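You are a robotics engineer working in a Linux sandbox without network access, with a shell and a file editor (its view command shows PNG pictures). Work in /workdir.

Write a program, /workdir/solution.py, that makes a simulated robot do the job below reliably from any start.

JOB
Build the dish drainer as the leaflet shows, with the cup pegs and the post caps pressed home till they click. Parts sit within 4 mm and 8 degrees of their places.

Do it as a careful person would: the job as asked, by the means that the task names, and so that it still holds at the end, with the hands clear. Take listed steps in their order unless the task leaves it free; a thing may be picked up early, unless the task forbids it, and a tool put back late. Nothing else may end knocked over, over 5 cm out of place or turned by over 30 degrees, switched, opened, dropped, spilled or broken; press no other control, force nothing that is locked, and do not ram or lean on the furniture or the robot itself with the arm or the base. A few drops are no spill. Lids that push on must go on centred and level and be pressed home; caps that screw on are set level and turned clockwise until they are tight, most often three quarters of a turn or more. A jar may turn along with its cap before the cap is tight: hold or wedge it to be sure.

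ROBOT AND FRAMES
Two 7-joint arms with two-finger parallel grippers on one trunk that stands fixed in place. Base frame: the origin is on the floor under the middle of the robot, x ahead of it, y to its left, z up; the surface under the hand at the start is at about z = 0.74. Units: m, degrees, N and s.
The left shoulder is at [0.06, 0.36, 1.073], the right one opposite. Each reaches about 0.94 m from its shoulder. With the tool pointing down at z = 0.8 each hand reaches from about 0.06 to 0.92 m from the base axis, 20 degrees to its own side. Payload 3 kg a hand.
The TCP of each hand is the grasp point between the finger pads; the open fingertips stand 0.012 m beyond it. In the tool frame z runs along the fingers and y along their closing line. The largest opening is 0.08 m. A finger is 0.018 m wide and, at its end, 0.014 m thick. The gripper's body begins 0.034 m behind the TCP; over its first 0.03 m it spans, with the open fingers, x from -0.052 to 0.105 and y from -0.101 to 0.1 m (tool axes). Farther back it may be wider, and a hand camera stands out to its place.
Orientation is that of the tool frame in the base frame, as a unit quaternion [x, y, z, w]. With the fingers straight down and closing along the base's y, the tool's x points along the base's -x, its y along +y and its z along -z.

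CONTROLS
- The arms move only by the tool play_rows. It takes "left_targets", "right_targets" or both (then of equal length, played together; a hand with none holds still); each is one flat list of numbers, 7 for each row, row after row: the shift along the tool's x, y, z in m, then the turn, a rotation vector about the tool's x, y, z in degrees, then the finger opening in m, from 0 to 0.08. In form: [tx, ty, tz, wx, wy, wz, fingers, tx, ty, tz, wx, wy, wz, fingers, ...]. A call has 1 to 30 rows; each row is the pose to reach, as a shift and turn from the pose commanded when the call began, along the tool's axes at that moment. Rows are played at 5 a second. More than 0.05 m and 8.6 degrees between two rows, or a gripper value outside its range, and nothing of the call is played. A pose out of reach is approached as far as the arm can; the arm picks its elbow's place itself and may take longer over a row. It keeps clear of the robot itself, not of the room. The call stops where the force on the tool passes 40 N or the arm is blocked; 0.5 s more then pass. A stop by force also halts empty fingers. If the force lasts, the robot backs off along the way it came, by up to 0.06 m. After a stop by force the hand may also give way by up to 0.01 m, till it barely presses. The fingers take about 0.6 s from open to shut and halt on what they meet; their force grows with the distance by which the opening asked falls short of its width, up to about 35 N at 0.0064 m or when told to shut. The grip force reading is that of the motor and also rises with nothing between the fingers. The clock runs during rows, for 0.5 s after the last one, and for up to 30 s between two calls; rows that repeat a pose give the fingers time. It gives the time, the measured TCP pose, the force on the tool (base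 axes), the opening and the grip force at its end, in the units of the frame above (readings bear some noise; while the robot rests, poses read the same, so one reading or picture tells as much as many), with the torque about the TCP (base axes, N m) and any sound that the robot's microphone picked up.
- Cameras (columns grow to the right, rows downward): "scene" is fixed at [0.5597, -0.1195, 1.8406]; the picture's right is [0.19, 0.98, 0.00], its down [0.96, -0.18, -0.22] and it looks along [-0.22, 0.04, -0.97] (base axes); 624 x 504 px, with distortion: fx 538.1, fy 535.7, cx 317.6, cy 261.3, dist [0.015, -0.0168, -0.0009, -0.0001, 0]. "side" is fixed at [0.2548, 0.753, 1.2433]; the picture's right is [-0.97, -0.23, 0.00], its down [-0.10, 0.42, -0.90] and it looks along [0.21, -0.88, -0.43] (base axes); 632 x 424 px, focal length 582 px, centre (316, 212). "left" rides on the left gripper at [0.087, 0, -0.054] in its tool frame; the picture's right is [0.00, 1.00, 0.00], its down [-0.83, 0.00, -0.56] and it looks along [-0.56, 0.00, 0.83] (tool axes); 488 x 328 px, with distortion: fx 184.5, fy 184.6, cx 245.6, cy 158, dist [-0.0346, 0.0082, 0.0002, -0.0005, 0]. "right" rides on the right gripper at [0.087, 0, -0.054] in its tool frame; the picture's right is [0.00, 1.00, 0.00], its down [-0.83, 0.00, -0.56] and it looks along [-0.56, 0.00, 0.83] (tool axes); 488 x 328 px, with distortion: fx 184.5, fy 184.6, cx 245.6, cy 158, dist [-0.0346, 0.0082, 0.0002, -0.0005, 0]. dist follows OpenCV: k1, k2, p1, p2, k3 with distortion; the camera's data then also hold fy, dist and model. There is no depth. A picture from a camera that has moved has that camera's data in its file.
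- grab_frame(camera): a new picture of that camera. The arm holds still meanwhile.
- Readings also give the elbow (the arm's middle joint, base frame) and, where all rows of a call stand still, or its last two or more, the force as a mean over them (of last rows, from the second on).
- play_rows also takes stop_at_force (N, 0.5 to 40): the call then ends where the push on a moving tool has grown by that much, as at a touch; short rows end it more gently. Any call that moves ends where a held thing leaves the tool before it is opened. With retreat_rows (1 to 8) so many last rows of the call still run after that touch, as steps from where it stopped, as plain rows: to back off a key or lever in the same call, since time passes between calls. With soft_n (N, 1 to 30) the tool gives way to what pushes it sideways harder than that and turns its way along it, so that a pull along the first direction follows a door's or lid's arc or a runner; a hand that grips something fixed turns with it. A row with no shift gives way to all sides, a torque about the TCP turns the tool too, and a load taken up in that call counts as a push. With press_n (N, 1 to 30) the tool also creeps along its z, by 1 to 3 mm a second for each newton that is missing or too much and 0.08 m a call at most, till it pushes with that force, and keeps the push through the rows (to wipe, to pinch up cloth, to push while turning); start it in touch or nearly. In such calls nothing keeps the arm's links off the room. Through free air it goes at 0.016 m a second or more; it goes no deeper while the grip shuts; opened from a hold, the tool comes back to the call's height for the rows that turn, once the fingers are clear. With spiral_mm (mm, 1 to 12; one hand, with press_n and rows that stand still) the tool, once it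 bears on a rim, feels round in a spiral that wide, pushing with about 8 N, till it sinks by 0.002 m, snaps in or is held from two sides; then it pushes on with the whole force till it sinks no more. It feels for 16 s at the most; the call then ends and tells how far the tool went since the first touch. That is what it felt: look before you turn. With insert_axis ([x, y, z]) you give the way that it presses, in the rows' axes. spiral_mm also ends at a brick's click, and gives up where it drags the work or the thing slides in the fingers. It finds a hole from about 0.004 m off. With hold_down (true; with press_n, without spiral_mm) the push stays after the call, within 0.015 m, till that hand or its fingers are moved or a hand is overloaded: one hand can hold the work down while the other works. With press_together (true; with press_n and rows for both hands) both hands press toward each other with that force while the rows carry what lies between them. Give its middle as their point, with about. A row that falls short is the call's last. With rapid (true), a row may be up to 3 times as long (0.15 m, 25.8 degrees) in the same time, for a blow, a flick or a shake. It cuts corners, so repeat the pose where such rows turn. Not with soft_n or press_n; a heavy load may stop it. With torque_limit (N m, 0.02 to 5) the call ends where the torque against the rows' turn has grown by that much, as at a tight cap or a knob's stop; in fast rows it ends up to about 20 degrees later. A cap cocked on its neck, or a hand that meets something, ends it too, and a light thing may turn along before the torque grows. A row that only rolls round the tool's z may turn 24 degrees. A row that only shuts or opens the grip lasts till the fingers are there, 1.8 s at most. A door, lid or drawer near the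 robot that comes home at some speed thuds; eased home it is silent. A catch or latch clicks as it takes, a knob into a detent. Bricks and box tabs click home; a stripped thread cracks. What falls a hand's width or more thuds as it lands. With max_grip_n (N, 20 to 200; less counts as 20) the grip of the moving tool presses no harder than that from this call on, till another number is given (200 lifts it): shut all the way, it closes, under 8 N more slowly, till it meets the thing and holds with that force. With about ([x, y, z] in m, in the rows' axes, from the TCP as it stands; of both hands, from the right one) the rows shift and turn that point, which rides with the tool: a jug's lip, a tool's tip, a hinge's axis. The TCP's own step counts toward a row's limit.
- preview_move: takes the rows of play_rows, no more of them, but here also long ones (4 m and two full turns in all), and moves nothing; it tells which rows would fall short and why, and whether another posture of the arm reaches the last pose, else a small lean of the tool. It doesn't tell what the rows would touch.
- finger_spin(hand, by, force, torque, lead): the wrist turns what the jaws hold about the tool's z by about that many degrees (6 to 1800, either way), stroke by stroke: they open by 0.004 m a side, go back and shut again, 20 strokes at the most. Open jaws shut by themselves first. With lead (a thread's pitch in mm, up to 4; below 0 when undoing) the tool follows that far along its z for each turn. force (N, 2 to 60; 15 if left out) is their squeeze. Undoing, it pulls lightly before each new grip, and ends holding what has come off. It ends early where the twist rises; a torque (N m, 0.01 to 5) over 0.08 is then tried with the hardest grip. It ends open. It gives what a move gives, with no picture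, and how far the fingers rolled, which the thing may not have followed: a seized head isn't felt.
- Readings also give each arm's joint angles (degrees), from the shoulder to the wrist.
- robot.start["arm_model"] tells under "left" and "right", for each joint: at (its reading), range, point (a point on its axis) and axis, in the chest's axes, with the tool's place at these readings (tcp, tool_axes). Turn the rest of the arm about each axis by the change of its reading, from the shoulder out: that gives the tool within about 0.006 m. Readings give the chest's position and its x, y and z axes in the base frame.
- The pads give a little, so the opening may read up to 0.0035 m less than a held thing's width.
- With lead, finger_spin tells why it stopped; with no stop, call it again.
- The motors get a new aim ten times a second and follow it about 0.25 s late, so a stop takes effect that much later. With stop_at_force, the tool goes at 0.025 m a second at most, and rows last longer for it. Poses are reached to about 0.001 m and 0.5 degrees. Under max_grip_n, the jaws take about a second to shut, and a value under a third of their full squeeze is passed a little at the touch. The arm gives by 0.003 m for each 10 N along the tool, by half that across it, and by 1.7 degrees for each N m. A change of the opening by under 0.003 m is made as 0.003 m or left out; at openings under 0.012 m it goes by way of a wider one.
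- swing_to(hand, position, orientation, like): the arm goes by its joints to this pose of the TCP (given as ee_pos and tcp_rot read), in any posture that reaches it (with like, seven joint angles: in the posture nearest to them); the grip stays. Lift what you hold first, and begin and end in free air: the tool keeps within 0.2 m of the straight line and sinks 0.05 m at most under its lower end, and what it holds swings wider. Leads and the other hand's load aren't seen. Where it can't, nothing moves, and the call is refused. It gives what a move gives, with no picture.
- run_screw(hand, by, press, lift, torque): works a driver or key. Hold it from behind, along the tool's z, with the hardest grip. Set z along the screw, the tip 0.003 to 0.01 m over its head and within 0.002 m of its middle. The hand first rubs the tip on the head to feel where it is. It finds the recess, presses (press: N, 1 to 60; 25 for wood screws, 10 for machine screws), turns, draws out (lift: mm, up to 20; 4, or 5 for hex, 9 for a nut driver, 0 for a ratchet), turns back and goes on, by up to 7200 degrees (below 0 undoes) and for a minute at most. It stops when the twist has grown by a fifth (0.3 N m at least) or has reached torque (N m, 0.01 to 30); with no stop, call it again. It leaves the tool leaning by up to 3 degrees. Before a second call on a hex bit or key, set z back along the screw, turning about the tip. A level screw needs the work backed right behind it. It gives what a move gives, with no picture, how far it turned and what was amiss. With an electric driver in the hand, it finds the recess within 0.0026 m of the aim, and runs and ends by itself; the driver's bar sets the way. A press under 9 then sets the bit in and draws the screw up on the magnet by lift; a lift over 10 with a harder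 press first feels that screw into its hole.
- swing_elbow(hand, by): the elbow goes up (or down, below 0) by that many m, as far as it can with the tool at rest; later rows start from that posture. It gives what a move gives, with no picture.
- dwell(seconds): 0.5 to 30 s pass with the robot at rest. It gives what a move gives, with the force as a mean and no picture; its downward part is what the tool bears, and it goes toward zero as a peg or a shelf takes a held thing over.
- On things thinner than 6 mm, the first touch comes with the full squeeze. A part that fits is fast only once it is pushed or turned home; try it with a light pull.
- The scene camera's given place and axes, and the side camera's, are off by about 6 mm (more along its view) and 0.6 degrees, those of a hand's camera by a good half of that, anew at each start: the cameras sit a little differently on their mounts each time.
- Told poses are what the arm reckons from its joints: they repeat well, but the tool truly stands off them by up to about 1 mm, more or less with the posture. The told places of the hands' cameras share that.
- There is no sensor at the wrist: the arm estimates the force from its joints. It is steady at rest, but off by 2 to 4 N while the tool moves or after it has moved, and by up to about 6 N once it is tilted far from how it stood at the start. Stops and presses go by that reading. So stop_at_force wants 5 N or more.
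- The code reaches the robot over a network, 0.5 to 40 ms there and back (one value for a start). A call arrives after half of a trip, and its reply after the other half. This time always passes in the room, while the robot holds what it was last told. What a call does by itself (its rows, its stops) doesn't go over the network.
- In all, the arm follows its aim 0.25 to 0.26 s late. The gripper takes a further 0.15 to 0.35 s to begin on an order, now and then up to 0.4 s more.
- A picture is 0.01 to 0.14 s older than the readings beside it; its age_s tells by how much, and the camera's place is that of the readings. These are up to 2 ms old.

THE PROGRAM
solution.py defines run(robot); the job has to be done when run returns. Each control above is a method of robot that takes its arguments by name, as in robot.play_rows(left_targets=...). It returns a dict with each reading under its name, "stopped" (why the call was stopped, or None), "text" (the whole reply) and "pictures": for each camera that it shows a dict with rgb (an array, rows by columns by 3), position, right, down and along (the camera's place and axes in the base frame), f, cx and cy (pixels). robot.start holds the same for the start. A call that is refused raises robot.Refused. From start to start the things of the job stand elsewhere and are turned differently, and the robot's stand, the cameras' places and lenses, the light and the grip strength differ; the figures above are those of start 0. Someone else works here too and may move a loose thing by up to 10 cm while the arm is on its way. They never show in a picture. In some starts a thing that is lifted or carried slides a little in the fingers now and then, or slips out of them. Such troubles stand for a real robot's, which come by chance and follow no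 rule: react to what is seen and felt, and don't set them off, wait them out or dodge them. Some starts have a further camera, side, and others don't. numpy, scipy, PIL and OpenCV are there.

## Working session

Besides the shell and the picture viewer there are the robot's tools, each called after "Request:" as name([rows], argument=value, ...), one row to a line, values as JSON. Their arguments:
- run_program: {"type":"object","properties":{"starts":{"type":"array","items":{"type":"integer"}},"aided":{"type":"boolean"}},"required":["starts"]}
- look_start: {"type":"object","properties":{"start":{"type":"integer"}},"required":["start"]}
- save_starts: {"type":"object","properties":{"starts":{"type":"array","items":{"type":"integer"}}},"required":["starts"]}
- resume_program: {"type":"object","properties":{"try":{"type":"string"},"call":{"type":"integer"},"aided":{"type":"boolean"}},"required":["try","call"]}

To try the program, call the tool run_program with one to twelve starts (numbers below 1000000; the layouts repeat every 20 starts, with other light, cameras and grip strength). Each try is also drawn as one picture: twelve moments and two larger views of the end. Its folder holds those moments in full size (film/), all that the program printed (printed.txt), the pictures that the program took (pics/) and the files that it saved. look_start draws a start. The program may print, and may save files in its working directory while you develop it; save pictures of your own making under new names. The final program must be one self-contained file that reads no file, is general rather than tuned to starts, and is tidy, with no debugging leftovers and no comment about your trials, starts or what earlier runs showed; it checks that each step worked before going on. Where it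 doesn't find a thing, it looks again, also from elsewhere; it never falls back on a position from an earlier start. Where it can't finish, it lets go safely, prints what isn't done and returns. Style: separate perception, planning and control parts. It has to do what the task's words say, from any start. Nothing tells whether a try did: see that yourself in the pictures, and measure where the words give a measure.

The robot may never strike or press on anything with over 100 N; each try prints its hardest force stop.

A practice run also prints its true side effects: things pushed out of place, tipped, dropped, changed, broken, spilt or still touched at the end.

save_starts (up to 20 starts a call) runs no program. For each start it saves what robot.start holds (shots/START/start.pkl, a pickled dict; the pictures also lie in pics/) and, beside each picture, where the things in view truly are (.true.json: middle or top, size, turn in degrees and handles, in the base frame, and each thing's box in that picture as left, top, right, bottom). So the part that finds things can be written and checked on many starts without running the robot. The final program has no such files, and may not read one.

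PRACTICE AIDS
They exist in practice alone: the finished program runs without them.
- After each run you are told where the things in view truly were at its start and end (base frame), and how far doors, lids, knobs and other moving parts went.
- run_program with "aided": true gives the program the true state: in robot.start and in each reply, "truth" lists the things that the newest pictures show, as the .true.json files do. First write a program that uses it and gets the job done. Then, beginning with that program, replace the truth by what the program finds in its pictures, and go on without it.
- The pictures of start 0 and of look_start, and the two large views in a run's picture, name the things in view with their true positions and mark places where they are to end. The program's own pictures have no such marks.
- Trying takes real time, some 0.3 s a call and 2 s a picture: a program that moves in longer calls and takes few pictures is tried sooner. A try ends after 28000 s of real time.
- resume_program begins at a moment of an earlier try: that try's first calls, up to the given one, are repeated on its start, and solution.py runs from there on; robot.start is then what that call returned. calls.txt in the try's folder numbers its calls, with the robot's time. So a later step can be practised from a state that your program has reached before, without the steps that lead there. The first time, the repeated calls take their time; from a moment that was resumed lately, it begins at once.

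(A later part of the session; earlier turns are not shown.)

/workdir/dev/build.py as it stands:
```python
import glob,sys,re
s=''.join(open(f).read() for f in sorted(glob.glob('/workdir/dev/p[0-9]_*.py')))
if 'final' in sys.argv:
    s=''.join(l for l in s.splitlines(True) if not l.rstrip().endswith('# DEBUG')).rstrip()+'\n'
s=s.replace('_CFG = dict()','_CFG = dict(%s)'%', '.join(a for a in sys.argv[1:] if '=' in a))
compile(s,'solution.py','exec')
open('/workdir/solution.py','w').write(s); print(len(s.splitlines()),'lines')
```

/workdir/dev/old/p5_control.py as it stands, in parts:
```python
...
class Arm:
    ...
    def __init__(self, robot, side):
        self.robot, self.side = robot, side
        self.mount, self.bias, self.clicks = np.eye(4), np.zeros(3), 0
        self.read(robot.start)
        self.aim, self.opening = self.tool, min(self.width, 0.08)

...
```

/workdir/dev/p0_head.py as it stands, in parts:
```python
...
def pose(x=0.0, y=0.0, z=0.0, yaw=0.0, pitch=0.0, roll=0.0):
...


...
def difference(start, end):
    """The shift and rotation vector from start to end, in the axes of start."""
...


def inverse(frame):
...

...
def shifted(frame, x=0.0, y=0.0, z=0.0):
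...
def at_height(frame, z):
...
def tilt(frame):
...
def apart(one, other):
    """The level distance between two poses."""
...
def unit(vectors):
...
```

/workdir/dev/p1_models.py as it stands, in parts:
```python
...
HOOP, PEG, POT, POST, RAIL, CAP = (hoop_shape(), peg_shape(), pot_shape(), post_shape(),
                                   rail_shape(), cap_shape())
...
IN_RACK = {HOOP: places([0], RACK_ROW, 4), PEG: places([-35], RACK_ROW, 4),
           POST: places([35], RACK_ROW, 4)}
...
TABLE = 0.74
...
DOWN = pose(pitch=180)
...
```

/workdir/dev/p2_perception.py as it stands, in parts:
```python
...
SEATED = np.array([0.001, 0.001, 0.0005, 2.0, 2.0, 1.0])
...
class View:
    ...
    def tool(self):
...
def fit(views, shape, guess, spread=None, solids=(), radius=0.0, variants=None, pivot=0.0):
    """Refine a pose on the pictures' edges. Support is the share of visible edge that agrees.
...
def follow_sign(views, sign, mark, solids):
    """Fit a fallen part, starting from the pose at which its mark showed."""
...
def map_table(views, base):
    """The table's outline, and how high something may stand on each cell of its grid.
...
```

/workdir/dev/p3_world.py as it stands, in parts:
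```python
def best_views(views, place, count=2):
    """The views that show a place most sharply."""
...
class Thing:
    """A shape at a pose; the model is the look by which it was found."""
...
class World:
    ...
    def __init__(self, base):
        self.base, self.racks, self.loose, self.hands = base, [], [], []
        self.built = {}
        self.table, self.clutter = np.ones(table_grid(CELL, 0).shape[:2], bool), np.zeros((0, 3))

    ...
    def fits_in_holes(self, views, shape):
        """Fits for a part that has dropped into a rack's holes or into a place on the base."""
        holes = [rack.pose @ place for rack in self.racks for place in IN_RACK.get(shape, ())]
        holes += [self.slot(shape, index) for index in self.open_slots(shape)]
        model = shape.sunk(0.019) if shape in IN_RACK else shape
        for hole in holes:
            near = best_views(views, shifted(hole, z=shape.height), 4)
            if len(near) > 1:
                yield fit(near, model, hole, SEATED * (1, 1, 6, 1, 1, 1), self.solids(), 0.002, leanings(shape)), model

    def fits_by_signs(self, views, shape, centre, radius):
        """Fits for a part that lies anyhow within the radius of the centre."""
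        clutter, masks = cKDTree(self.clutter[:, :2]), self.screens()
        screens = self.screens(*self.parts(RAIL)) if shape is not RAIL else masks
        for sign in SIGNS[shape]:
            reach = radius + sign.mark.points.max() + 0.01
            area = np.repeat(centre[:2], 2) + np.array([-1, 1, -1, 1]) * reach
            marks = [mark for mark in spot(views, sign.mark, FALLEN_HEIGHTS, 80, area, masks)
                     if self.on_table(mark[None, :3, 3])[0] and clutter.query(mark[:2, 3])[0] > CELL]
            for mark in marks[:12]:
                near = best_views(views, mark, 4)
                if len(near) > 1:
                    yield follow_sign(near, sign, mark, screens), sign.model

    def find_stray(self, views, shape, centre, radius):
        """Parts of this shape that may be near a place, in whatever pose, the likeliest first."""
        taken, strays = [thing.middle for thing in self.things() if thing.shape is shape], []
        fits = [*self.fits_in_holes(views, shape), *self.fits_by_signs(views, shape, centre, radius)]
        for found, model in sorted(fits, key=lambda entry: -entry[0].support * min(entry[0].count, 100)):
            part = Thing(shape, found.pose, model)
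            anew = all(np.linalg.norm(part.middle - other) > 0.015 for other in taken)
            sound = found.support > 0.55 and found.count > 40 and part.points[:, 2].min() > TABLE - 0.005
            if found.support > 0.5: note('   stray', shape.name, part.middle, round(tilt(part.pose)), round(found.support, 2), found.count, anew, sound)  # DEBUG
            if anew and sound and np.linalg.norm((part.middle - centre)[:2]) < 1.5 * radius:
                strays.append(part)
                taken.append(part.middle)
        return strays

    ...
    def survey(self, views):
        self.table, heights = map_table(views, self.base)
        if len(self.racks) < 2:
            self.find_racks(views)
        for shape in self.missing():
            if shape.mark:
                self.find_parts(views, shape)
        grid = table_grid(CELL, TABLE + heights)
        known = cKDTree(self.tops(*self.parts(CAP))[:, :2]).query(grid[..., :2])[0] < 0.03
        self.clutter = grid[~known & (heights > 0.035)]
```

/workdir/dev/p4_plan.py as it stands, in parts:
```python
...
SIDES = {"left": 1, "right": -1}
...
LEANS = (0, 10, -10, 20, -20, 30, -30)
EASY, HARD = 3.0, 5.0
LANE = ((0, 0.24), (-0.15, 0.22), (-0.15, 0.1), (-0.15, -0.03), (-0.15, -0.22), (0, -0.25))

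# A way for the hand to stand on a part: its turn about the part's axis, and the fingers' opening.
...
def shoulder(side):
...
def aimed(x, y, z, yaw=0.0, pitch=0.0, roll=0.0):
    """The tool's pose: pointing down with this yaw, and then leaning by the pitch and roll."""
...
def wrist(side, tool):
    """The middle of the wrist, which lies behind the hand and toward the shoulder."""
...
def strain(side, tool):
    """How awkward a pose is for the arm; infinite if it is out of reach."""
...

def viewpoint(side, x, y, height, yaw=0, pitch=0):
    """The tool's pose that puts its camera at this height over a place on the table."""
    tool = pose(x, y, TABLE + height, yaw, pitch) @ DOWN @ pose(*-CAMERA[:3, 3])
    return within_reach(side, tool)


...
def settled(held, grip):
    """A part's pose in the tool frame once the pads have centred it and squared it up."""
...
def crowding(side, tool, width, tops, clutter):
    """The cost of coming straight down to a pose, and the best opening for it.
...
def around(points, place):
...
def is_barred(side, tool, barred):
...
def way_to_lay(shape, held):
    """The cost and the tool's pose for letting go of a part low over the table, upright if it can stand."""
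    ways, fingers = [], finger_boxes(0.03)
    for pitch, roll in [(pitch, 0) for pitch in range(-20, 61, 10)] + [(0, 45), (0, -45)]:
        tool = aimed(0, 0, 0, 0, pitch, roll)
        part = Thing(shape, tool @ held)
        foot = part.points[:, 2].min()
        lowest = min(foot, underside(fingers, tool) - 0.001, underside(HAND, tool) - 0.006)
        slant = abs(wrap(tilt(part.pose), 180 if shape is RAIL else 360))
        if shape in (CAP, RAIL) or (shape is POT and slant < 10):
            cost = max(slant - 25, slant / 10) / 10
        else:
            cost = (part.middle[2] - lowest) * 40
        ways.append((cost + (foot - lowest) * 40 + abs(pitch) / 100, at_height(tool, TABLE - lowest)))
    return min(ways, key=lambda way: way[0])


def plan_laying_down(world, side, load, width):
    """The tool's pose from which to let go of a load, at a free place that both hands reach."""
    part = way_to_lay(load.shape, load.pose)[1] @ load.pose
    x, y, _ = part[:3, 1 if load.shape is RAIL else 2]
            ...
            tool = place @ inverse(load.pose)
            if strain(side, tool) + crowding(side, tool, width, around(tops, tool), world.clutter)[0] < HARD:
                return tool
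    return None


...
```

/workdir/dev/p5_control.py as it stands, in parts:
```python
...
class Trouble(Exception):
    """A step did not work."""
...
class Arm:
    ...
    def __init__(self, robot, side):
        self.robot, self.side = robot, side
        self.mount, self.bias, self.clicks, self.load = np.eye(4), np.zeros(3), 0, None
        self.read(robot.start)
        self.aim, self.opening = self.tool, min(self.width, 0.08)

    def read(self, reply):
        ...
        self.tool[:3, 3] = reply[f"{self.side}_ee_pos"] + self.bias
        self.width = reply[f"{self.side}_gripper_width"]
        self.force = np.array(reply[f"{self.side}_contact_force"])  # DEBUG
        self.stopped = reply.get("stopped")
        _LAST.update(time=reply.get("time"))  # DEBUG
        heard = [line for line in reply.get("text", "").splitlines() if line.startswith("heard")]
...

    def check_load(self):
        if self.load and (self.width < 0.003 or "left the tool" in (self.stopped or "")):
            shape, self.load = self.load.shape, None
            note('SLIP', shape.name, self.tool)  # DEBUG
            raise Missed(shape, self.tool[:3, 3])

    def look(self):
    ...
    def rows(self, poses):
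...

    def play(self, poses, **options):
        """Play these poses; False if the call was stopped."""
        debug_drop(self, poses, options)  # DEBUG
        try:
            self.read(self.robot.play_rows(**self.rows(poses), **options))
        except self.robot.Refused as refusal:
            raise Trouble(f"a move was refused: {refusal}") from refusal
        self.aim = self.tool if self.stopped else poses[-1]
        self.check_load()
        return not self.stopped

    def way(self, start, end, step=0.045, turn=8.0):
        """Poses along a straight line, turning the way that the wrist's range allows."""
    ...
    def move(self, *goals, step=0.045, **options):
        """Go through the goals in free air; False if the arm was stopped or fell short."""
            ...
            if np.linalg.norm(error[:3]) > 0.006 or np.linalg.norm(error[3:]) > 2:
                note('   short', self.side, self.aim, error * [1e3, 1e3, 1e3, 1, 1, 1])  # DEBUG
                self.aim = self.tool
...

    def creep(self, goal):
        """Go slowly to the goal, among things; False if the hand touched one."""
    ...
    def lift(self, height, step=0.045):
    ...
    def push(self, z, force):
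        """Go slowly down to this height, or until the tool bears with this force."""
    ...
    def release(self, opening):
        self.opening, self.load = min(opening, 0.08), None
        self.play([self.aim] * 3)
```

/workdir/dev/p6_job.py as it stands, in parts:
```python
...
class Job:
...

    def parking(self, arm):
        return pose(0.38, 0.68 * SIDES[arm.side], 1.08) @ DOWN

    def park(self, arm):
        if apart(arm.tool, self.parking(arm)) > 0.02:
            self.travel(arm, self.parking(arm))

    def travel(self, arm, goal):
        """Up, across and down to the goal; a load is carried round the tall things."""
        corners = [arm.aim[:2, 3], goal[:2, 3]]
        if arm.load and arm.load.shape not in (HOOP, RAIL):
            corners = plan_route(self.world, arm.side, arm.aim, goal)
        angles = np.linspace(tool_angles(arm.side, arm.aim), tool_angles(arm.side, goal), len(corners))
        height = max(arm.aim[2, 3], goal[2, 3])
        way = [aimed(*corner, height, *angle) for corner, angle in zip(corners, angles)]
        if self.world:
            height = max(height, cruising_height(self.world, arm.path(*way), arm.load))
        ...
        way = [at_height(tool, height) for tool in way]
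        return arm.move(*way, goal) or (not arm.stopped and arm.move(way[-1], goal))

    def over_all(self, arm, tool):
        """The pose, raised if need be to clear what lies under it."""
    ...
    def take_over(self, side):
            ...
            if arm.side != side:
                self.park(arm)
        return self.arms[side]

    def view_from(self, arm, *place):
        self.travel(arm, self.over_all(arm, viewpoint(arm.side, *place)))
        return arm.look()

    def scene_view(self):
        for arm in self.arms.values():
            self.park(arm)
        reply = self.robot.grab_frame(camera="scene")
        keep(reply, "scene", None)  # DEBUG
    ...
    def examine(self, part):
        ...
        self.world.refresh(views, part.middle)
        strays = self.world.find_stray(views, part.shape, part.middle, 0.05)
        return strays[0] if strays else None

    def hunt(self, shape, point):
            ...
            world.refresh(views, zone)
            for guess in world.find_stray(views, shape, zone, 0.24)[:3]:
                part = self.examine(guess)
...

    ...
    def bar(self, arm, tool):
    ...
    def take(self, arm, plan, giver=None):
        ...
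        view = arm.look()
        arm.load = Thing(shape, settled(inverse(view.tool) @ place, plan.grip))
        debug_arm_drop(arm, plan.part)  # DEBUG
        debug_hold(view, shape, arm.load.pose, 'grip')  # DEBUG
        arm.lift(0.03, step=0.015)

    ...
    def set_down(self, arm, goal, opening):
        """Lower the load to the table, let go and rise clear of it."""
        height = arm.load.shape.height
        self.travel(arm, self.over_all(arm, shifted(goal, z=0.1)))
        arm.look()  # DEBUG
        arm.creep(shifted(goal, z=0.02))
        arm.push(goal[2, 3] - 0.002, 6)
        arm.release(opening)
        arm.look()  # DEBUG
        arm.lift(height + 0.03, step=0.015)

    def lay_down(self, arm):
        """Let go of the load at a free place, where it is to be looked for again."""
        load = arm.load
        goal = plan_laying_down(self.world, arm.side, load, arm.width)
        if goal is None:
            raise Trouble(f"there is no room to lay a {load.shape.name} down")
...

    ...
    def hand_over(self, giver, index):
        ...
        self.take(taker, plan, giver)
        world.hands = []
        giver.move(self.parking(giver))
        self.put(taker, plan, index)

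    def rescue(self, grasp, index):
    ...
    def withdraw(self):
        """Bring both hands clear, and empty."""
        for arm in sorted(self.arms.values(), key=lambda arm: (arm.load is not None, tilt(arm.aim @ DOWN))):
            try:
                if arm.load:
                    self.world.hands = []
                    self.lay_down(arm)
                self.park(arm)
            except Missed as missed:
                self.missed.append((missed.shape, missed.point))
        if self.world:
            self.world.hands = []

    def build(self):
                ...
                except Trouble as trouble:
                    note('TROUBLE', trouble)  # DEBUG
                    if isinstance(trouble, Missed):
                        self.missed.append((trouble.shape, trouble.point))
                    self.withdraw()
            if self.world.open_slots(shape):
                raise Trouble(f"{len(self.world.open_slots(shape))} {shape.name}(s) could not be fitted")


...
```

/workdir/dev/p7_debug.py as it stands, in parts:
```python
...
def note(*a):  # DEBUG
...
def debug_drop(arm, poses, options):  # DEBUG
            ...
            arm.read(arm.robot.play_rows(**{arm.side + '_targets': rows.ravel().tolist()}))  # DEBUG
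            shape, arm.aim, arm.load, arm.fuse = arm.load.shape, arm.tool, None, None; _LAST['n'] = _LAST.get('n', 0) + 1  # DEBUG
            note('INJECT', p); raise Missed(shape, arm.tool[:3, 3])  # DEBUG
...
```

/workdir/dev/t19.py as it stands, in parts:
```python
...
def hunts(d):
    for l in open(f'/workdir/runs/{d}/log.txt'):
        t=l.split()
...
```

View /workdir/pics/a.png

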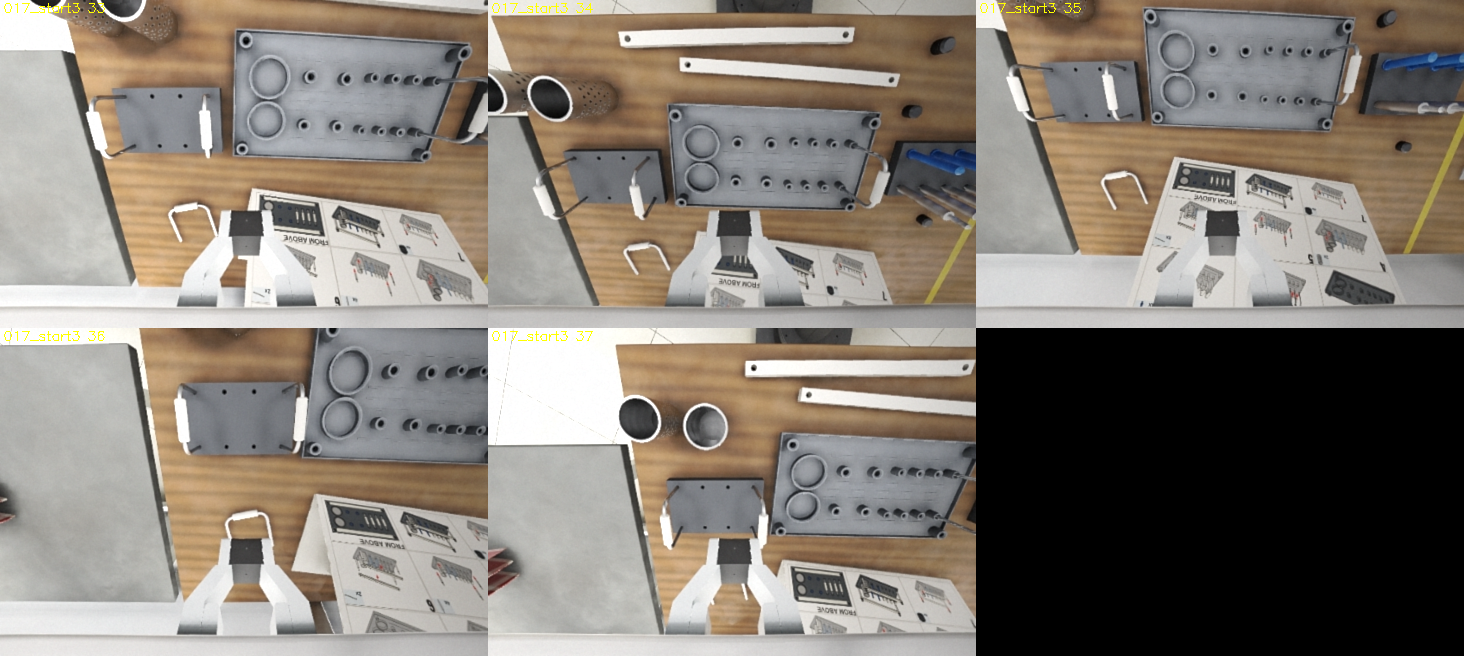

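```bash
cd /workdir/dev; rm -rf old4; mkdir old4; cp p[0-9]_*.py old4/; python3 - <<'E'
import re
def sub(f,a,b,n=1):
    s=open(f).read(); assert s.count(a)>=1,(f,a); assert n==0 or s.count(a)==n,(f,a,s.count(a)); open(f,'w').write(s.replace(a,b))
# world
sub('p3_world.py','''        self.built = {}
''','''        self.built, self.first_views = {}, []
''')
sub('p3_world.py','''                if len(near) > 1:
                    yield follow_sign(near, sign, mark, screens), sign.model

    def find_stray(self, views, shape, centre, radius):
        """Parts of this shape that may be near a place, in whatever pose, the likeliest first."""
''','''                if len(near) > 1:
                    found = follow_sign(near, sign, mark, screens)
                    if found.support > 0.75 or (found.support > 0.5 and self.is_new(sign.model, found)):
                        yield found, sign.model

    def is_new(self, model, found):
        """Whether the edges of a fit were not there when the table was first surveyed."""
        before = fit(best_views(self.first_views, found.pose, 4), model, found.pose, SEATED)
        return before.support < 0.5 * found.support

    def find_stray(self, views, shape, centre, radius, doubt):
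        """Parts of this shape that may be near a place, in whatever pose, the likeliest first.

        The doubt is the error in height that these views may leave.
        """
''')
sub('p3_world.py',"> TABLE - 0.005\n","> TABLE - doubt\n")
sub('p3_world.py','''        self.table, heights = map_table(views, self.base)
''','''        self.first_views = views
        self.table, heights = map_table(views, self.base)
''')
# plan
sub('p4_plan.py','''    for pitch, roll in [(pitch, 0) for pitch in range(-20, 61, 10)] + [(0, 45), (0, -45)]:
''','''    rolls = (45, -45) if shape is RAIL else ()
    for pitch, roll in [(pitch, 0) for pitch in range(-20, 61, 10)] + [(0, roll) for roll in rolls]:
''')
sub('p4_plan.py','''def viewpoint(''','''def parking(side):
    return aimed(0.38, 0.68 * SIDES[side], 1.08)


def viewpoint(''')
sub('p4_plan.py','''EASY, HARD = 3.0, 5.0
''','''EASY, HARD = 3.0, 5.0
PARKED_JOINTS = [-45, 0, 0, 135, 0, 45, -45]
''')
# control
sub('p5_control.py','''        self.mount, self.bias, self.clicks, self.load = np.eye(4), np.zeros(3), 0, None
''','''        self.mount, self.bias, self.clicks = np.eye(4), np.zeros(3), 0
        self.load = self.origin = None
''')
sub('p5_control.py','''        self.width = reply[f"{self.side}_gripper_width"]
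''','''        self.width = reply[f"{self.side}_gripper_width"]
        self.elbow = np.array(reply[f"{self.side}_elbow"])
        self.joints, self.text = reply[f"{self.side}_joint angles"], reply.get("text", "")  # DEBUG
''')
sub('p5_control.py','''    def play(self, poses, **options):
        """Play these poses; False if the call was stopped."""
        debug_drop(self, poses, options)  # DEBUG
        try:
            self.read(self.robot.play_rows(**self.rows(poses), **options))
        except self.robot.Refused as refusal:
            raise Trouble(f"a move was refused: {refusal}") from refusal
        self.aim = self.tool if self.stopped else poses[-1]
        self.check_load()
        return not self.stopped
''','''    def order(self, control, goal, **arguments):
        """Call one of the robot's controls, which is to end at the goal; False if the call was stopped."""
        try:
            self.read(control(**arguments))
        except self.robot.Refused as refusal:
            raise Trouble(f"a move was refused: {refusal}") from refusal
        self.aim = self.tool if self.stopped else goal
        self.check_load()
        return not self.stopped

    def play(self, poses, **options):
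        debug_drop(self, poses, options)  # DEBUG
        return self.order(self.robot.play_rows, poses[-1], **self.rows(poses), **options)

    def swing_to_parking(self):
        goal = parking(self.side)
        note('SWING', self.side, self.tool, np.round(self.joints))  # DEBUG
        self.order(self.robot.swing_to, goal, hand=self.side, position=goal[:3, 3].tolist(),
                   orientation=Rotation.from_matrix(goal[:3, :3]).as_quat().tolist(), like=PARKED_JOINTS)

    def raise_elbow(self):
        """Bring the elbow back up, if it has drifted round to one side."""
        reach = unit((wrist(self.side, self.tool) - shoulder(self.side)) * (1, 1, 0))
        note('   elbow', self.side, round(np.cross(reach, self.elbow - shoulder(self.side))[2], 3), np.round(self.joints))  # DEBUG
        if abs(np.cross(reach, self.elbow - shoulder(self.side))[2]) > 0.1:
            self.order(self.robot.swing_elbow, self.aim, hand=self.side, by=0.2)
            note('   raised', self.side, round(np.cross(reach, self.elbow - shoulder(self.side))[2], 3), np.round(self.joints), difference(self.aim, self.tool) * 1e3)  # DEBUG
''')
sub('p5_control.py','''error * [1e3, 1e3, 1e3, 1, 1, 1])  # DEBUG''','''error * [1e3, 1e3, 1e3, 1, 1, 1], np.round(self.joints), [l[-90:] for l in self.text.splitlines() if 'row' in l and 'short' in l or 'would' in l or 'reach' in l][:1])  # DEBUG''')
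sub('p5_control.py','''        self.opening, self.load = min(opening, 0.08), None
''','''        self.opening, self.load, self.origin = min(opening, 0.08), None, None
''')
sub('p5_control.py','''            shape, self.load = self.load.shape, None
''','''            shape, self.load, self.origin = self.load.shape, None, None
''')
sub('p7_debug.py',"shape, arm.aim, arm.load, arm.fuse = arm.load.shape, arm.tool, None, None;","shape, arm.aim, arm.load, arm.fuse, arm.origin = arm.load.shape, arm.tool, None, None, None;")
# job
sub('p6_job.py','''    def parking(self, arm):
        return pose(0.38, 0.68 * SIDES[arm.side], 1.08) @ DOWN

    def park(self, arm):
        if apart(arm.tool, self.parking(arm)) > 0.02:
            self.travel(arm, self.parking(arm))
''','''    def park(self, arm):
        """Bring a hand out of the way; a level one first goes forward, round its own shoulder."""
        goal, sign = parking(arm.side), SIDES[arm.side]
        if apart(arm.tool, goal) < 0.02:
            return
        if tilt(arm.aim @ DOWN) > 70:
            self.travel(arm, self.over_all(arm, shifted(arm.aim, 0.08, 0.1 * sign)))
            self.travel(arm, aimed(0.5, 0.4 * sign, 1.08, -60 * sign))
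        if not self.travel(arm, goal):
            arm.move(at_height(arm.aim, max(arm.aim[2, 3], goal[2, 3])))
            arm.swing_to_parking()
        arm.raise_elbow()
''')
sub('p6_job.py','''        return arm.move(*way, goal) or (not arm.stopped and arm.move(way[-1], goal))
''','''        if arm.move(*way, goal) or arm.stopped:
            return not arm.stopped
        arm.raise_elbow()
        return arm.move(way[-1], goal)
''')
sub('p6_job.py','''                self.park(arm)
        return self.arms[side]

    def view_from(self, arm, *place):
        self.travel(arm, self.over_all(arm, viewpoint(arm.side, *place)))
        return arm.look()
''','''                self.park(arm)
        self.arms[side].raise_elbow()
        return self.arms[side]

    def view_from(self, arm, *place):
        goal = self.over_all(arm, viewpoint(arm.side, *place))
        if not self.travel(arm, goal) and apart(arm.tool, goal) > 0.05:
            self.park(arm)
            self.travel(arm, goal)
        return arm.look()
''')
sub('p6_job.py',"part.shape, part.middle, 0.05)","part.shape, part.middle, 0.05, 0.006)")
sub('p6_job.py',"world.find_stray(views, shape, zone, 0.24)[:3]","world.find_stray(views, shape, zone, 0.24, 0.02)[:3]")
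sub('p6_job.py','''        arm.load = Thing(shape, settled(inverse(view.tool) @ place, plan.grip))
''','''        arm.load = Thing(shape, settled(inverse(view.tool) @ place, plan.grip))
        arm.origin = arm.aim if shape in IN_RACK and not giver else None
''')
sub('p6_job.py','''        """Lower the load to the table, let go and rise clear of it."""
        height = arm.load.shape.height
        self.travel(arm, self.over_all(arm, shifted(goal, z=0.1)))
        arm.look()  # DEBUG
        arm.creep(shifted(goal, z=0.02))
        arm.push(goal[2, 3] - 0.002, 6)
        arm.release(opening)
''','''        """Lower the load till it rests, let go and rise clear of it."""
        height = arm.load.shape.height
        there = self.travel(arm, self.over_all(arm, shifted(goal, z=0.1))) and arm.creep(shifted(goal, z=0.03))
        if there:
            arm.push(goal[2, 3] - 0.002, 6)
        if not there or arm.tool[2, 3] > goal[2, 3] + (0.006 if arm.origin is goal else 0.03):
            arm.origin = None
            self.bar(arm, goal)
        arm.release(opening)
''')
sub('p6_job.py','''        """Let go of the load at a free place, where it is to be looked for again."""
        load = arm.load
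        goal = plan_laying_down(self.world, arm.side, load, arm.width)
''','''        """Let go of the load in its rack or else at a free place, where it is to be looked for again."""
        load, goal = arm.load, arm.origin
        if goal is None:
            goal = plan_laying_down(self.world, arm.side, load, arm.width, self.barred)
''')
sub('p4_plan.py','def plan_laying_down(world, side, load, width):','def plan_laying_down(world, side, load, width, barred):')
sub('p4_plan.py','''            if strain(side, tool) + crowding(side, tool, width, around(tops, tool), world.clutter)[0] < HARD:
                return tool
''','''            cost = strain(side, tool) + crowding(side, tool, width, around(tops, tool), world.clutter)[0]
            if cost < HARD and not is_barred(side, tool, barred):
                return tool
''')
sub('p6_job.py','''        world.hands = []
        giver.move(self.parking(giver))
''','''        world.hands = []
        taker.lift(0.05)
        self.park(giver)
''')
sub('p6_job.py','''        """Bring both hands clear, and empty."""
        for arm in sorted(self.arms.values(), key=lambda arm: (arm.load is not None, tilt(arm.aim @ DOWN))):
            try:
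                if arm.load:
                    self.world.hands = []
                    self.lay_down(arm)
                self.park(arm)
            except Missed as missed:
                self.missed.append((missed.shape, missed.point))
        if self.world:
            self.world.hands = []
''','''        """Bring both hands clear, and empty; a hand without a load goes first."""
        for arm in sorted(self.arms.values(), key=lambda arm: (arm.load is not None, tilt(arm.aim @ DOWN))):
            for _ in range(4):
                try:
                    if arm.load:
                        self.lay_down(arm)
                    self.park(arm)
                    break
                except Trouble as trouble:
                    self.record(trouble)
            if self.world:
                self.world.hands = []

    def record(self, trouble):
        note('TROUBLE', trouble)  # DEBUG
        if isinstance(trouble, Missed):
            self.missed.append((trouble.shape, trouble.point))
''')
sub('p6_job.py','''                    note('TROUBLE', trouble)  # DEBUG
                    if isinstance(trouble, Missed):
                        self.missed.append((trouble.shape, trouble.point))
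                    self.withdraw()
''','''                    self.record(trouble)
                    self.withdraw()
''')
E
grep -n "found.support < 0.35" p6_job.py; cd ..; python3 dev/build.py
```

```text
268:            if found.support < 0.35 and found.count > 40:
2110 lines
```

Request:
run_program(starts=[3,6,8,10,13,15], aided=true)

```text
start 3: the program ran to its end; ended at 912 s after 493 calls; force stops 0; side effects: none; picture: runs/022_start3/film.png
truly, at the start (base frame, m): drainer base middle [0.535, -0.078, 0.755], turned -92.0 degrees; plate hoop middle [0.566, -0.301, 0.791], turned -90.0 degrees; corner post middle [0.586, 0.319, 0.809], turned -90.0 degrees; plate hoop middle [0.566, -0.347, 0.791], turned -90.0 degrees; corner post middle [0.586, 0.273, 0.809], turned -90.0 degrees; plate hoop middle [0.566, -0.393, 0.791], turned -90.0 degrees; corner post middle [0.586, 0.227, 0.809], turned -90.0 degrees; plate hoop middle [0.566, -0.439, 0.791], turned -90.0 degrees; corner post middle [0.586, 0.181, 0.809], turned -90.0 degrees; cutlery pot middle [0.418, -0.371, 0.79], turned -70.0 degrees; side rail middle [0.331, -0.141, 0.747], turned -89.0 degrees; cutlery pot middle [0.408, -0.451, 0.79], turned -4.0 degrees; side rail middle [0.39, -0.053, 0.747], turned -94.0 degrees; cup peg middle [0.516, 0.319, 0.792], turned -90.0 degrees; post cap middle [0.441, 0.169, 0.749], turned 51.0 degrees; cup peg middle [0.516, 0.273, 0.792], turned -90.0 degrees
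truly, at the end (base frame, m): drainer base middle [0.535, -0.078, 0.755], turned -92.0 degrees; plate hoop middle [0.538, -0.006, 0.797], turned -92.0 degrees; corner post middle [0.459, 0.09, 0.816], turned -107.0 degrees; plate hoop middle [0.541, 0.065, 0.797], turned -92.0 degrees; corner post middle [0.624, 0.084, 0.816], turned -33.0 degrees; plate hoop middle [0.539, 0.031, 0.797], turned -92.0 degrees; corner post middle [0.447, -0.24, 0.816], turned -32.0 degrees; plate hoop middle [0.537, -0.04, 0.797], turned -92.0 degrees; corner post middle [0.611, -0.246, 0.816], turned -150.0 degrees; cutlery pot middle [0.565, -0.205, 0.8], turned -87.0 degrees; side rail middle [0.617, -0.081, 0.862], turned -92.0 degrees; cutlery pot middle [0.496, -0.203, 0.8], turned 23.0 degrees; side rail middle [0.452, -0.075, 0.862], turned -92.0 degrees; cup peg middle [0.573, -0.084, 0.799], turned -107.0 degrees; post cap middle [0.624, 0.083, 0.878], turned 38.0 degrees; cup peg middle [0.497, -0.081, 0.799], turned -107.0 degrees

start 6: the program ran to its end; ended at 549 s after 246 calls; force stops 0; side effects: none; picture: runs/022_start6/film.png
truly, at the start (base frame, m): drainer base middle [0.487, -0.127, 0.755], turned -92.0 degrees; plate hoop middle [0.516, -0.351, 0.791], turned -90.0 degrees; corner post middle [0.536, 0.269, 0.809], turned -90.0 degrees; plate hoop middle [0.516, -0.397, 0.791], turned -90.0 degrees; corner post middle [0.536, 0.223, 0.809], turned -90.0 degrees; plate hoop middle [0.516, -0.443, 0.791], turned -90.0 degrees; corner post middle [0.536, 0.177, 0.809], turned -90.0 degrees; plate hoop middle [0.516, -0.489, 0.791], turned -90.0 degrees; corner post middle [0.536, 0.131, 0.809], turned -90.0 degrees; cutlery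 pot middle [0.309, -0.422, 0.79], turned 168.0 degrees; side rail middle [0.285, -0.133, 0.747], turned -86.0 degrees; cutlery pot middle [0.353, -0.523, 0.79], turned -119.0 degrees; side rail middle [0.347, -0.086, 0.747], turned -88.0 degrees; cup peg middle [0.466, 0.269, 0.792], turned -90.0 degrees; post cap middle [0.362, 0.304, 0.749], turned 38.0 degrees; cup peg middle [0.466, 0.223, 0.792], turned -90.0 degrees
truly, at the end (base frame, m): drainer base middle [0.487, -0.127, 0.755], turned -92.0 degrees; plate hoop middle [0.491, 0.016, 0.797], turned -92.0 degrees; corner post middle [0.536, 0.269, 0.809], turned -90.0 degrees; plate hoop middle [0.491, -0.021, 0.797], turned -91.0 degrees; corner post middle [0.536, 0.223, 0.809], turned -90.0 degrees; plate hoop middle [0.489, -0.055, 0.797], turned -92.0 degrees; corner post middle [0.536, 0.177, 0.809], turned -90.0 degrees; plate hoop middle [0.488, -0.089, 0.797], turned -92.0 degrees; corner post middle [0.536, 0.131, 0.809], turned -90.0 degrees; cutlery pot middle [0.309, -0.422, 0.79], turned 168.0 degrees; side rail middle [0.285, -0.133, 0.747], turned -86.0 degrees; cutlery pot middle [0.353, -0.523, 0.79], turned -119.0 degrees; side rail middle [0.338, -0.087, 0.747], turned -88.0 degrees; cup peg middle [0.526, -0.132, 0.799], turned -107.0 degrees; post cap middle [0.362, 0.304, 0.749], turned 38.0 degrees; cup peg middle [0.419, -0.079, 0.758], turned -154.0 degrees
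Not done: 1 cup peg(s) could not be fitted

start 8: the program ran to its end; ended at 1939 s after 716 calls; force stops 0; side effects: none; picture: runs/022_start8/film.png
truly, at the start (base frame, m): drainer base middle [0.598, -0.052, 0.755], turned -95.0 degrees; plate hoop middle [0.616, -0.301, 0.791], turned -90.0 degrees; corner post middle [0.636, 0.319, 0.809], turned -90.0 degrees; plate hoop middle [0.616, -0.347, 0.791], turned -90.0 degrees; corner post middle [0.636, 0.273, 0.809], turned -90.0 degrees; plate hoop middle [0.616, -0.393, 0.791], turned -90.0 degrees; corner post middle [0.636, 0.227, 0.809], turned -90.0 degrees; plate hoop middle [0.616, -0.439, 0.791], turned -90.0 degrees; corner post middle [0.636, 0.181, 0.809], turned -90.0 degrees; cutlery pot middle [0.459, -0.339, 0.79], turned 56.0 degrees; side rail middle [0.381, -0.108, 0.747], turned -92.0 degrees; cutlery pot middle [0.387, -0.466, 0.79], turned 61.0 degrees; side rail middle [0.432, -0.003, 0.747], turned -92.0 degrees; cup peg middle [0.566, 0.319, 0.792], turned -90.0 degrees; post cap middle [0.735, 0.219, 0.749], turned 127.0 degrees; cup peg middle [0.566, 0.273, 0.792], turned -90.0 degrees
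truly, at the end (base frame, m): drainer base middle [0.598, -0.051, 0.755], turned -95.0 degrees; plate hoop middle [0.604, 0.024, 0.797], turned -95.0 degrees; corner post middle [0.636, 0.319, 0.809], turned -90.0 degrees; plate hoop middle [0.607, 0.055, 0.797], turned -95.0 degrees; corner post middle [0.636, 0.273, 0.809], turned -90.0 degrees; plate hoop middle [0.61, 0.089, 0.797], turned -95.0 degrees; corner post middle [0.636, 0.227, 0.809], turned -90.0 degrees; plate hoop middle [0.569, -0.12, 0.763], turned 108.0 degrees; corner post middle [0.636, 0.181, 0.809], turned -90.0 degrees; cutlery pot middle [0.621, -0.18, 0.8], turned 56.0 degrees; side rail middle [0.372, -0.099, 0.747], turned -96.0 degrees; cutlery pot middle [0.41, -0.247, 0.79], turned -5.0 degrees; side rail middle [0.432, -0.003, 0.747], turned -92.0 degrees; cup peg middle [0.635, -0.058, 0.799], turned -111.0 degrees; post cap middle [0.735, 0.219, 0.749], turned 127.0 degrees; cup peg middle [0.559, -0.051, 0.799], turned -110.0 degrees
Not done: 1 cutlery pot(s) could not be fitted

start 10: the program ran to its end; ended at 1035 s after 543 calls; force stops 0; side effects: none; picture: runs/022_start10/film.png
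truly, at the start (base frame, m): drainer base middle [0.551, -0.16, 0.755], turned -86.0 degrees; plate hoop middle [0.566, -0.401, 0.791], turned -90.0 degrees; corner post middle [0.586, 0.219, 0.809], turned -90.0 degrees; plate hoop middle [0.566, -0.447, 0.791], turned -90.0 degrees; corner post middle [0.586, 0.173, 0.809], turned -90.0 degrees; plate hoop middle [0.566, -0.493, 0.791], turned -90.0 degrees; corner post middle [0.586, 0.127, 0.809], turned -90.0 degrees; plate hoop middle [0.566, -0.539, 0.791], turned -90.0 degrees; corner post middle [0.586, 0.081, 0.809], turned -90.0 degrees; cutlery pot middle [0.393, -0.445, 0.79], turned -44.0 degrees; side rail middle [0.365, -0.169, 0.747], turned -90.0 degrees; cutlery pot middle [0.363, -0.568, 0.79], turned 151.0 degrees; side rail middle [0.403, -0.16, 0.747], turned -90.0 degrees; cup peg middle [0.516, 0.219, 0.792], turned -90.0 degrees; post cap middle [0.317, -0.097, 0.749], turned 142.0 degrees; cup peg middle [0.516, 0.173, 0.792], turned -90.0 degrees
truly, at the end (base frame, m): drainer base middle [0.551, -0.16, 0.755], turned -86.0 degrees; plate hoop middle [0.542, -0.021, 0.797], turned -86.0 degrees; corner post middle [0.458, -0.001, 0.816], turned -102.0 degrees; plate hoop middle [0.544, -0.055, 0.797], turned -86.0 degrees; corner post middle [0.622, 0.009, 0.816], turned -144.0 degrees; plate hoop middle [0.546, -0.088, 0.797], turned -86.0 degrees; corner post middle [0.479, -0.33, 0.816], turned -146.0 degrees; plate hoop middle [0.549, -0.122, 0.797], turned -86.0 degrees; corner post middle [0.643, -0.32, 0.816], turned -142.0 degrees; cutlery pot middle [0.593, -0.285, 0.8], turned -25.0 degrees; side rail middle [0.633, -0.155, 0.862], turned -86.0 degrees; cutlery pot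 middle [0.525, -0.288, 0.8], turned 167.0 degrees; side rail middle [0.469, -0.166, 0.862], turned -86.0 degrees; cup peg middle [0.59, -0.162, 0.799], turned -101.0 degrees; post cap middle [0.643, -0.32, 0.878], turned -119.0 degrees; cup peg middle [0.514, -0.167, 0.799], turned -90.0 degrees

start 13: the program ran to its end; ended at 818 s after 382 calls; force stops 0; side effects: none; picture: runs/022_start13/film.png
truly, at the start (base frame, m): drainer base middle [0.479, -0.129, 0.755], turned -91.0 degrees; plate hoop middle [0.516, -0.351, 0.791], turned -90.0 degrees; corner post middle [0.536, 0.269, 0.809], turned -90.0 degrees; plate hoop middle [0.516, -0.397, 0.791], turned -90.0 degrees; corner post middle [0.536, 0.223, 0.809], turned -90.0 degrees; plate hoop middle [0.516, -0.443, 0.791], turned -90.0 degrees; corner post middle [0.536, 0.177, 0.809], turned -90.0 degrees; plate hoop middle [0.516, -0.489, 0.791], turned -90.0 degrees; corner post middle [0.536, 0.131, 0.809], turned -90.0 degrees; cutlery pot middle [0.397, -0.406, 0.79], turned -74.0 degrees; side rail middle [0.284, -0.087, 0.747], turned -90.0 degrees; cutlery pot middle [0.308, -0.425, 0.79], turned -136.0 degrees; side rail middle [0.346, -0.129, 0.747], turned -89.0 degrees; cup peg middle [0.466, 0.269, 0.792], turned -90.0 degrees; post cap middle [0.552, 0.345, 0.749], turned 115.0 degrees; cup peg middle [0.466, 0.223, 0.792], turned -90.0 degrees
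truly, at the end (base frame, m): drainer base middle [0.479, -0.129, 0.755], turned -91.0 degrees; plate hoop middle [0.516, -0.351, 0.791], turned -90.0 degrees; corner post middle [0.536, 0.269, 0.809], turned -90.0 degrees; plate hoop middle [0.516, -0.397, 0.791], turned -90.0 degrees; corner post middle [0.536, 0.223, 0.809], turned -90.0 degrees; plate hoop middle [0.516, -0.443, 0.791], turned -90.0 degrees; corner post middle [0.536, 0.177, 0.809], turned -90.0 degrees; plate hoop middle [0.516, -0.489, 0.791], turned -90.0 degrees; corner post middle [0.536, 0.131, 0.809], turned -90.0 degrees; cutlery pot middle [0.397, -0.406, 0.79], turned -74.0 degrees; side rail middle [0.286, -0.092, 0.747], turned -90.0 degrees; cutlery pot middle [0.308, -0.425, 0.79], turned -136.0 degrees; side rail middle [0.346, -0.129, 0.747], turned -89.0 degrees; cup peg middle [0.466, 0.269, 0.792], turned -90.0 degrees; post cap middle [0.552, 0.345, 0.749], turned 115.0 degrees; cup peg middle [0.466, 0.223, 0.792], turned -90.0 degrees
Not done: 4 plate hoop(s) could not be fitted

start 15: the program ran to its end; ended at 1199 s after 407 calls; force stops 0; side effects: none; picture: runs/022_start15/film.png
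truly, at the start (base frame, m): drainer base middle [0.506, -0.19, 0.755], turned -93.0 degrees; plate hoop middle [0.516, -0.451, 0.791], turned -90.0 degrees; corner post middle [0.536, 0.169, 0.809], turned -90.0 degrees; plate hoop middle [0.516, -0.497, 0.791], turned -90.0 degrees; corner post middle [0.536, 0.123, 0.809], turned -90.0 degrees; plate hoop middle [0.516, -0.543, 0.791], turned -90.0 degrees; corner post middle [0.536, 0.077, 0.809], turned -90.0 degrees; plate hoop middle [0.516, -0.589, 0.791], turned -90.0 degrees; corner post middle [0.536, 0.031, 0.809], turned -90.0 degrees; cutlery pot middle [0.385, -0.446, 0.79], turned -57.0 degrees; side rail middle [0.287, -0.223, 0.747], turned -85.0 degrees; cutlery pot middle [0.386, -0.542, 0.79], turned 146.0 degrees; side rail middle [0.348, -0.21, 0.747], turned -87.0 degrees; cup peg middle [0.466, 0.169, 0.792], turned -90.0 degrees; post cap middle [0.315, 0.1, 0.749], turned 25.0 degrees; cup peg middle [0.466, 0.123, 0.792], turned -90.0 degrees
truly, at the end (base frame, m): drainer base middle [0.504, -0.191, 0.755], turned -94.0 degrees; plate hoop middle [0.44, 0.283, 0.745], turned -93.0 degrees; corner post middle [0.536, 0.169, 0.809], turned -90.0 degrees; plate hoop middle [0.516, -0.497, 0.791], turned -90.0 degrees; corner post middle [0.536, 0.123, 0.809], turned -90.0 degrees; plate hoop middle [0.516, -0.543, 0.791], turned -90.0 degrees; corner post middle [0.536, 0.077, 0.809], turned -90.0 degrees; plate hoop middle [0.516, -0.589, 0.791], turned -90.0 degrees; corner post middle [0.536, 0.031, 0.809], turned -90.0 degrees; cutlery pot middle [0.385, -0.446, 0.79], turned -57.0 degrees; side rail middle [0.287, -0.223, 0.747], turned -85.0 degrees; cutlery pot middle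 [0.386, -0.542, 0.79], turned 146.0 degrees; side rail middle [0.348, -0.21, 0.747], turned -87.0 degrees; cup peg middle [0.466, 0.169, 0.792], turned -90.0 degrees; post cap middle [0.315, 0.1, 0.749], turned 25.0 degrees; cup peg middle [0.466, 0.123, 0.792], turned -90.0 degrees
Not done: 4 plate hoop(s) could not be fitted
```

```bash
cd /workdir; cat > dev/ev.py <<'E'
import sys,glob,re
# compact event list: ev.py RUN [from to]
lo,hi=(int(sys.argv[2]),int(sys.argv[3])) if len(sys.argv)>3 else (0,9999)
for d in sorted(glob.glob('/workdir/runs/'+sys.argv[1]+'*')):
    print('==',d.split('/')[-1]); last='';k=0;out=[]
    for l in open(d+'/log.txt'):
        t=l.split()
        if not lo<=int(t[0])<=hi: continue
        if t[1] in('SLIP','INJECT','HUNT','FOUND','RESCUE','LAY','ASIDE','TROUBLE','SWING','short','touch','raised','NUDGE','REFIT','AMISS'):
            s=l[4:].strip(); s=re.sub(r'(\d\.\d{3})\d+',r'\1',s); s=re.sub(r'\b(cup|plate|cutlery|corner|side|post) (peg|hoop|pot|post|rail|cap)\b',r'\2',s); s=re.sub(r'\b0\.','.',s)
            if 'astray' in s: s='~'
            s=s[:150 if t[1]=='short' else 85]
            if out and out[-1][1]==s: out[-1][2]+=1
            else: out.append([t[0],s,1])
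    line=''
    for n,s,k in out:
        if s[:4] in('SLIP','INJE','ASID') or len(line)>230: print(line); line=''
        line+=' | %s %s%s'%(n,s,' x%d'%k if k>1 else '')
    print(line)
E
python3 dev/ev.py 022_start3; python3 dev/ev.py 022_start6; python3 dev/ev.py 022_start10;  python3 dev/ev.py 022_start13 | head -8; grep -h elbow runs/022_start10/log.txt | awk '{printf "%s%s ", substr($3,1,1), $4}'
```

```text
== 022_start3

 | 015 ASIDE rail 0 right (.389 -.054 .740 -3.6) (.379 -.054 .740 -3.6) [.8 t0 o33] [.8 t0 o | 069 raised left .06 [8 19 40 115 -24 44 45] [-.2 -.04 .14 83.2 111 -.93] | 167 raised left .049 [36 35 28 80 -16 69 -11] [.16 -.27 -.3 177 133 -141]
== 022_start6

 | 015 ASIDE rail 0 left (.347 -.086 .740 2.5) (.337 -.086 .740 2.5) [.8 t180 o33] [.8 t180  | 059 raised left -.052 [-110 -30 153 93 15 60 21] [0 -0 0 -221 121 -37.8]
 | 063 SLIP peg (.449 -.129 .901 163.4) | 063 ~ | 063 raised left .157 [-160 34 122 134 -30 69 -21] [1.47 -.22 -1.38 0 -115 0] | 063 HUNT peg [.45 -.13 .9] | 073 FOUND peg [.43 -.09 .76] 99 true [1.8 -2.76 .33] 100 | 073 raised left .145 [-163 32 124 134 -28 68 -22] [1.17 -.22 -.98 0 -115 0]
 | 089 TROUBLE no peg can be reached | 089 raised left .141 [-163 31 124 134 -28 68 -23] [-1.7 -.63 -.92 115 0 -0] | 089 TROUBLE no peg can be reached x14
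== 022_start10

 | 019 ASIDE cap 0 left (.316 -.098 .740 -.0) (.316 .042 .740 -.0) [2.0 t270 o37] [.3 t315 o
 | 023 ASIDE rail 0 left (.402 -.160 .740 .2) (.322 -.160 .740 .2) [3.0 t180 o26] [2.1 t180  | 074 raised left .148 [-161 32 123 134 -29 68 -22] [-.38 -.7 -.66 115 0 229] | 090 ~ | 090 HUNT pot [.36 -.57 .79] | 100 FOUND pot [.42 -.54 .79] 0 true [.49 .38 -1.09] 0
 | 140 raised left .143 [-162 31 124 134 -28 68 -23] [.02 -.5 -.86 115 0 229] | 148 raised left .151 [-160 33 123 134 -30 69 -21] [-.3 -.25 -1.32 -344 344 229] | 159 raised left .141 [-163 31 124 134 -28 68 -23] [-.4 -.15 -1.12 -344 344 229]
 | 170 raised left .136 [-164 30 125 134 -27 67 -24] [-1.12 -.48 .28 0 115 115] | 184 raised right -.055 [-12 -19 -31 135 -11 62 -36] [.07 .73 .71 -344 0 115] | 184 raised left .139 [-163 31 125 134 -27 67 -23] [-1.02 -.28 .08 0 115 115]
 | 198 raised left .144 [-162 32 124 134 -28 68 -22] [-2.21 -.99 -2.56 -229 458 229]
== 022_start13

 | 015 ASIDE rail 0 left (.284 -.087 .740 .2) (.284 -.087 .740 .2) [2.3 t180 o26] [2.3 t180  x2 | 020 raised left .061 [37 25 24 135 -25 24 -9] [-.1 -.4 .3 89 -7.46 17.2]
 | 025 ASIDE rail 0 left (.284 -.087 .740 .2) (.284 -.087 .740 .2) [2.3 t180 o26] [2.3 t180  x8
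 | 064 SLIP rail (.284 -.087 .785 89.8) | 064 ~ | 064 HUNT rail [.28 -.09 .79] | 069 raised right .042 [30 -51 13 170 20 74 29] [-.02 -.5 -.32 -158 104 222] | 074 FOUND rail [.29 -.09 .75] 2 true [1.66 -.3 -.25] 0
 | 074 ASIDE rail 0 left (.285 -.088 .739 180.0) (.285 -.088 .740 180.0) [2.6 t0 o26] [2.6 t | 074 raised right -.052 [-14 -19 -28 135 -10 62 -37] [-1.78 1.21 -.69 115 115 -229]
 | 078 SLIP rail (.285 -.088 .853 89.8) | 078 ~ | 078 HUNT rail [.29 -.09 .85] | 083 raised right .032 [32 -50 10 170 18 73 30] [-.17 -.2 .26 33.3 57.4 11.8] | 088 FOUND rail [.29 -.09 .75] 1 true [1.17 -.59 -.22] 0
 | 088 ASIDE rail 0 left (.286 -.091 .739 -179.6) (.286 -.091 .740 -179.6) [2.8 t0 o26] [2.8 | 088 raised right -.066 [-8 -21 -34 135 -13 63 -35] [-.32 1.4 -.92 -115 0 -229]
l0.05 r-0.055 l0.05 l0.025 r-0.055 r-0.015 l0.025 l0.013 r-0.015 r-0.005 l0.013 l0.06 l0.008 r-0.005 r-0.045 r-0.035 r-0.028 r-0.03 l0.008 l0.071 l0.283 r-0.03 r-0.014 r0.01 r-0.048 r-0.048 r-0.044 r0.007 r-0.002 r0.003 r-0.0 r-0.004 r-0.084 l0.148 l0.266 r-0.084 r-0.063 l0.151 l0.261 r-0.063 r0.006 r-0.111 l0.136 l-0.08 l0.241 
```

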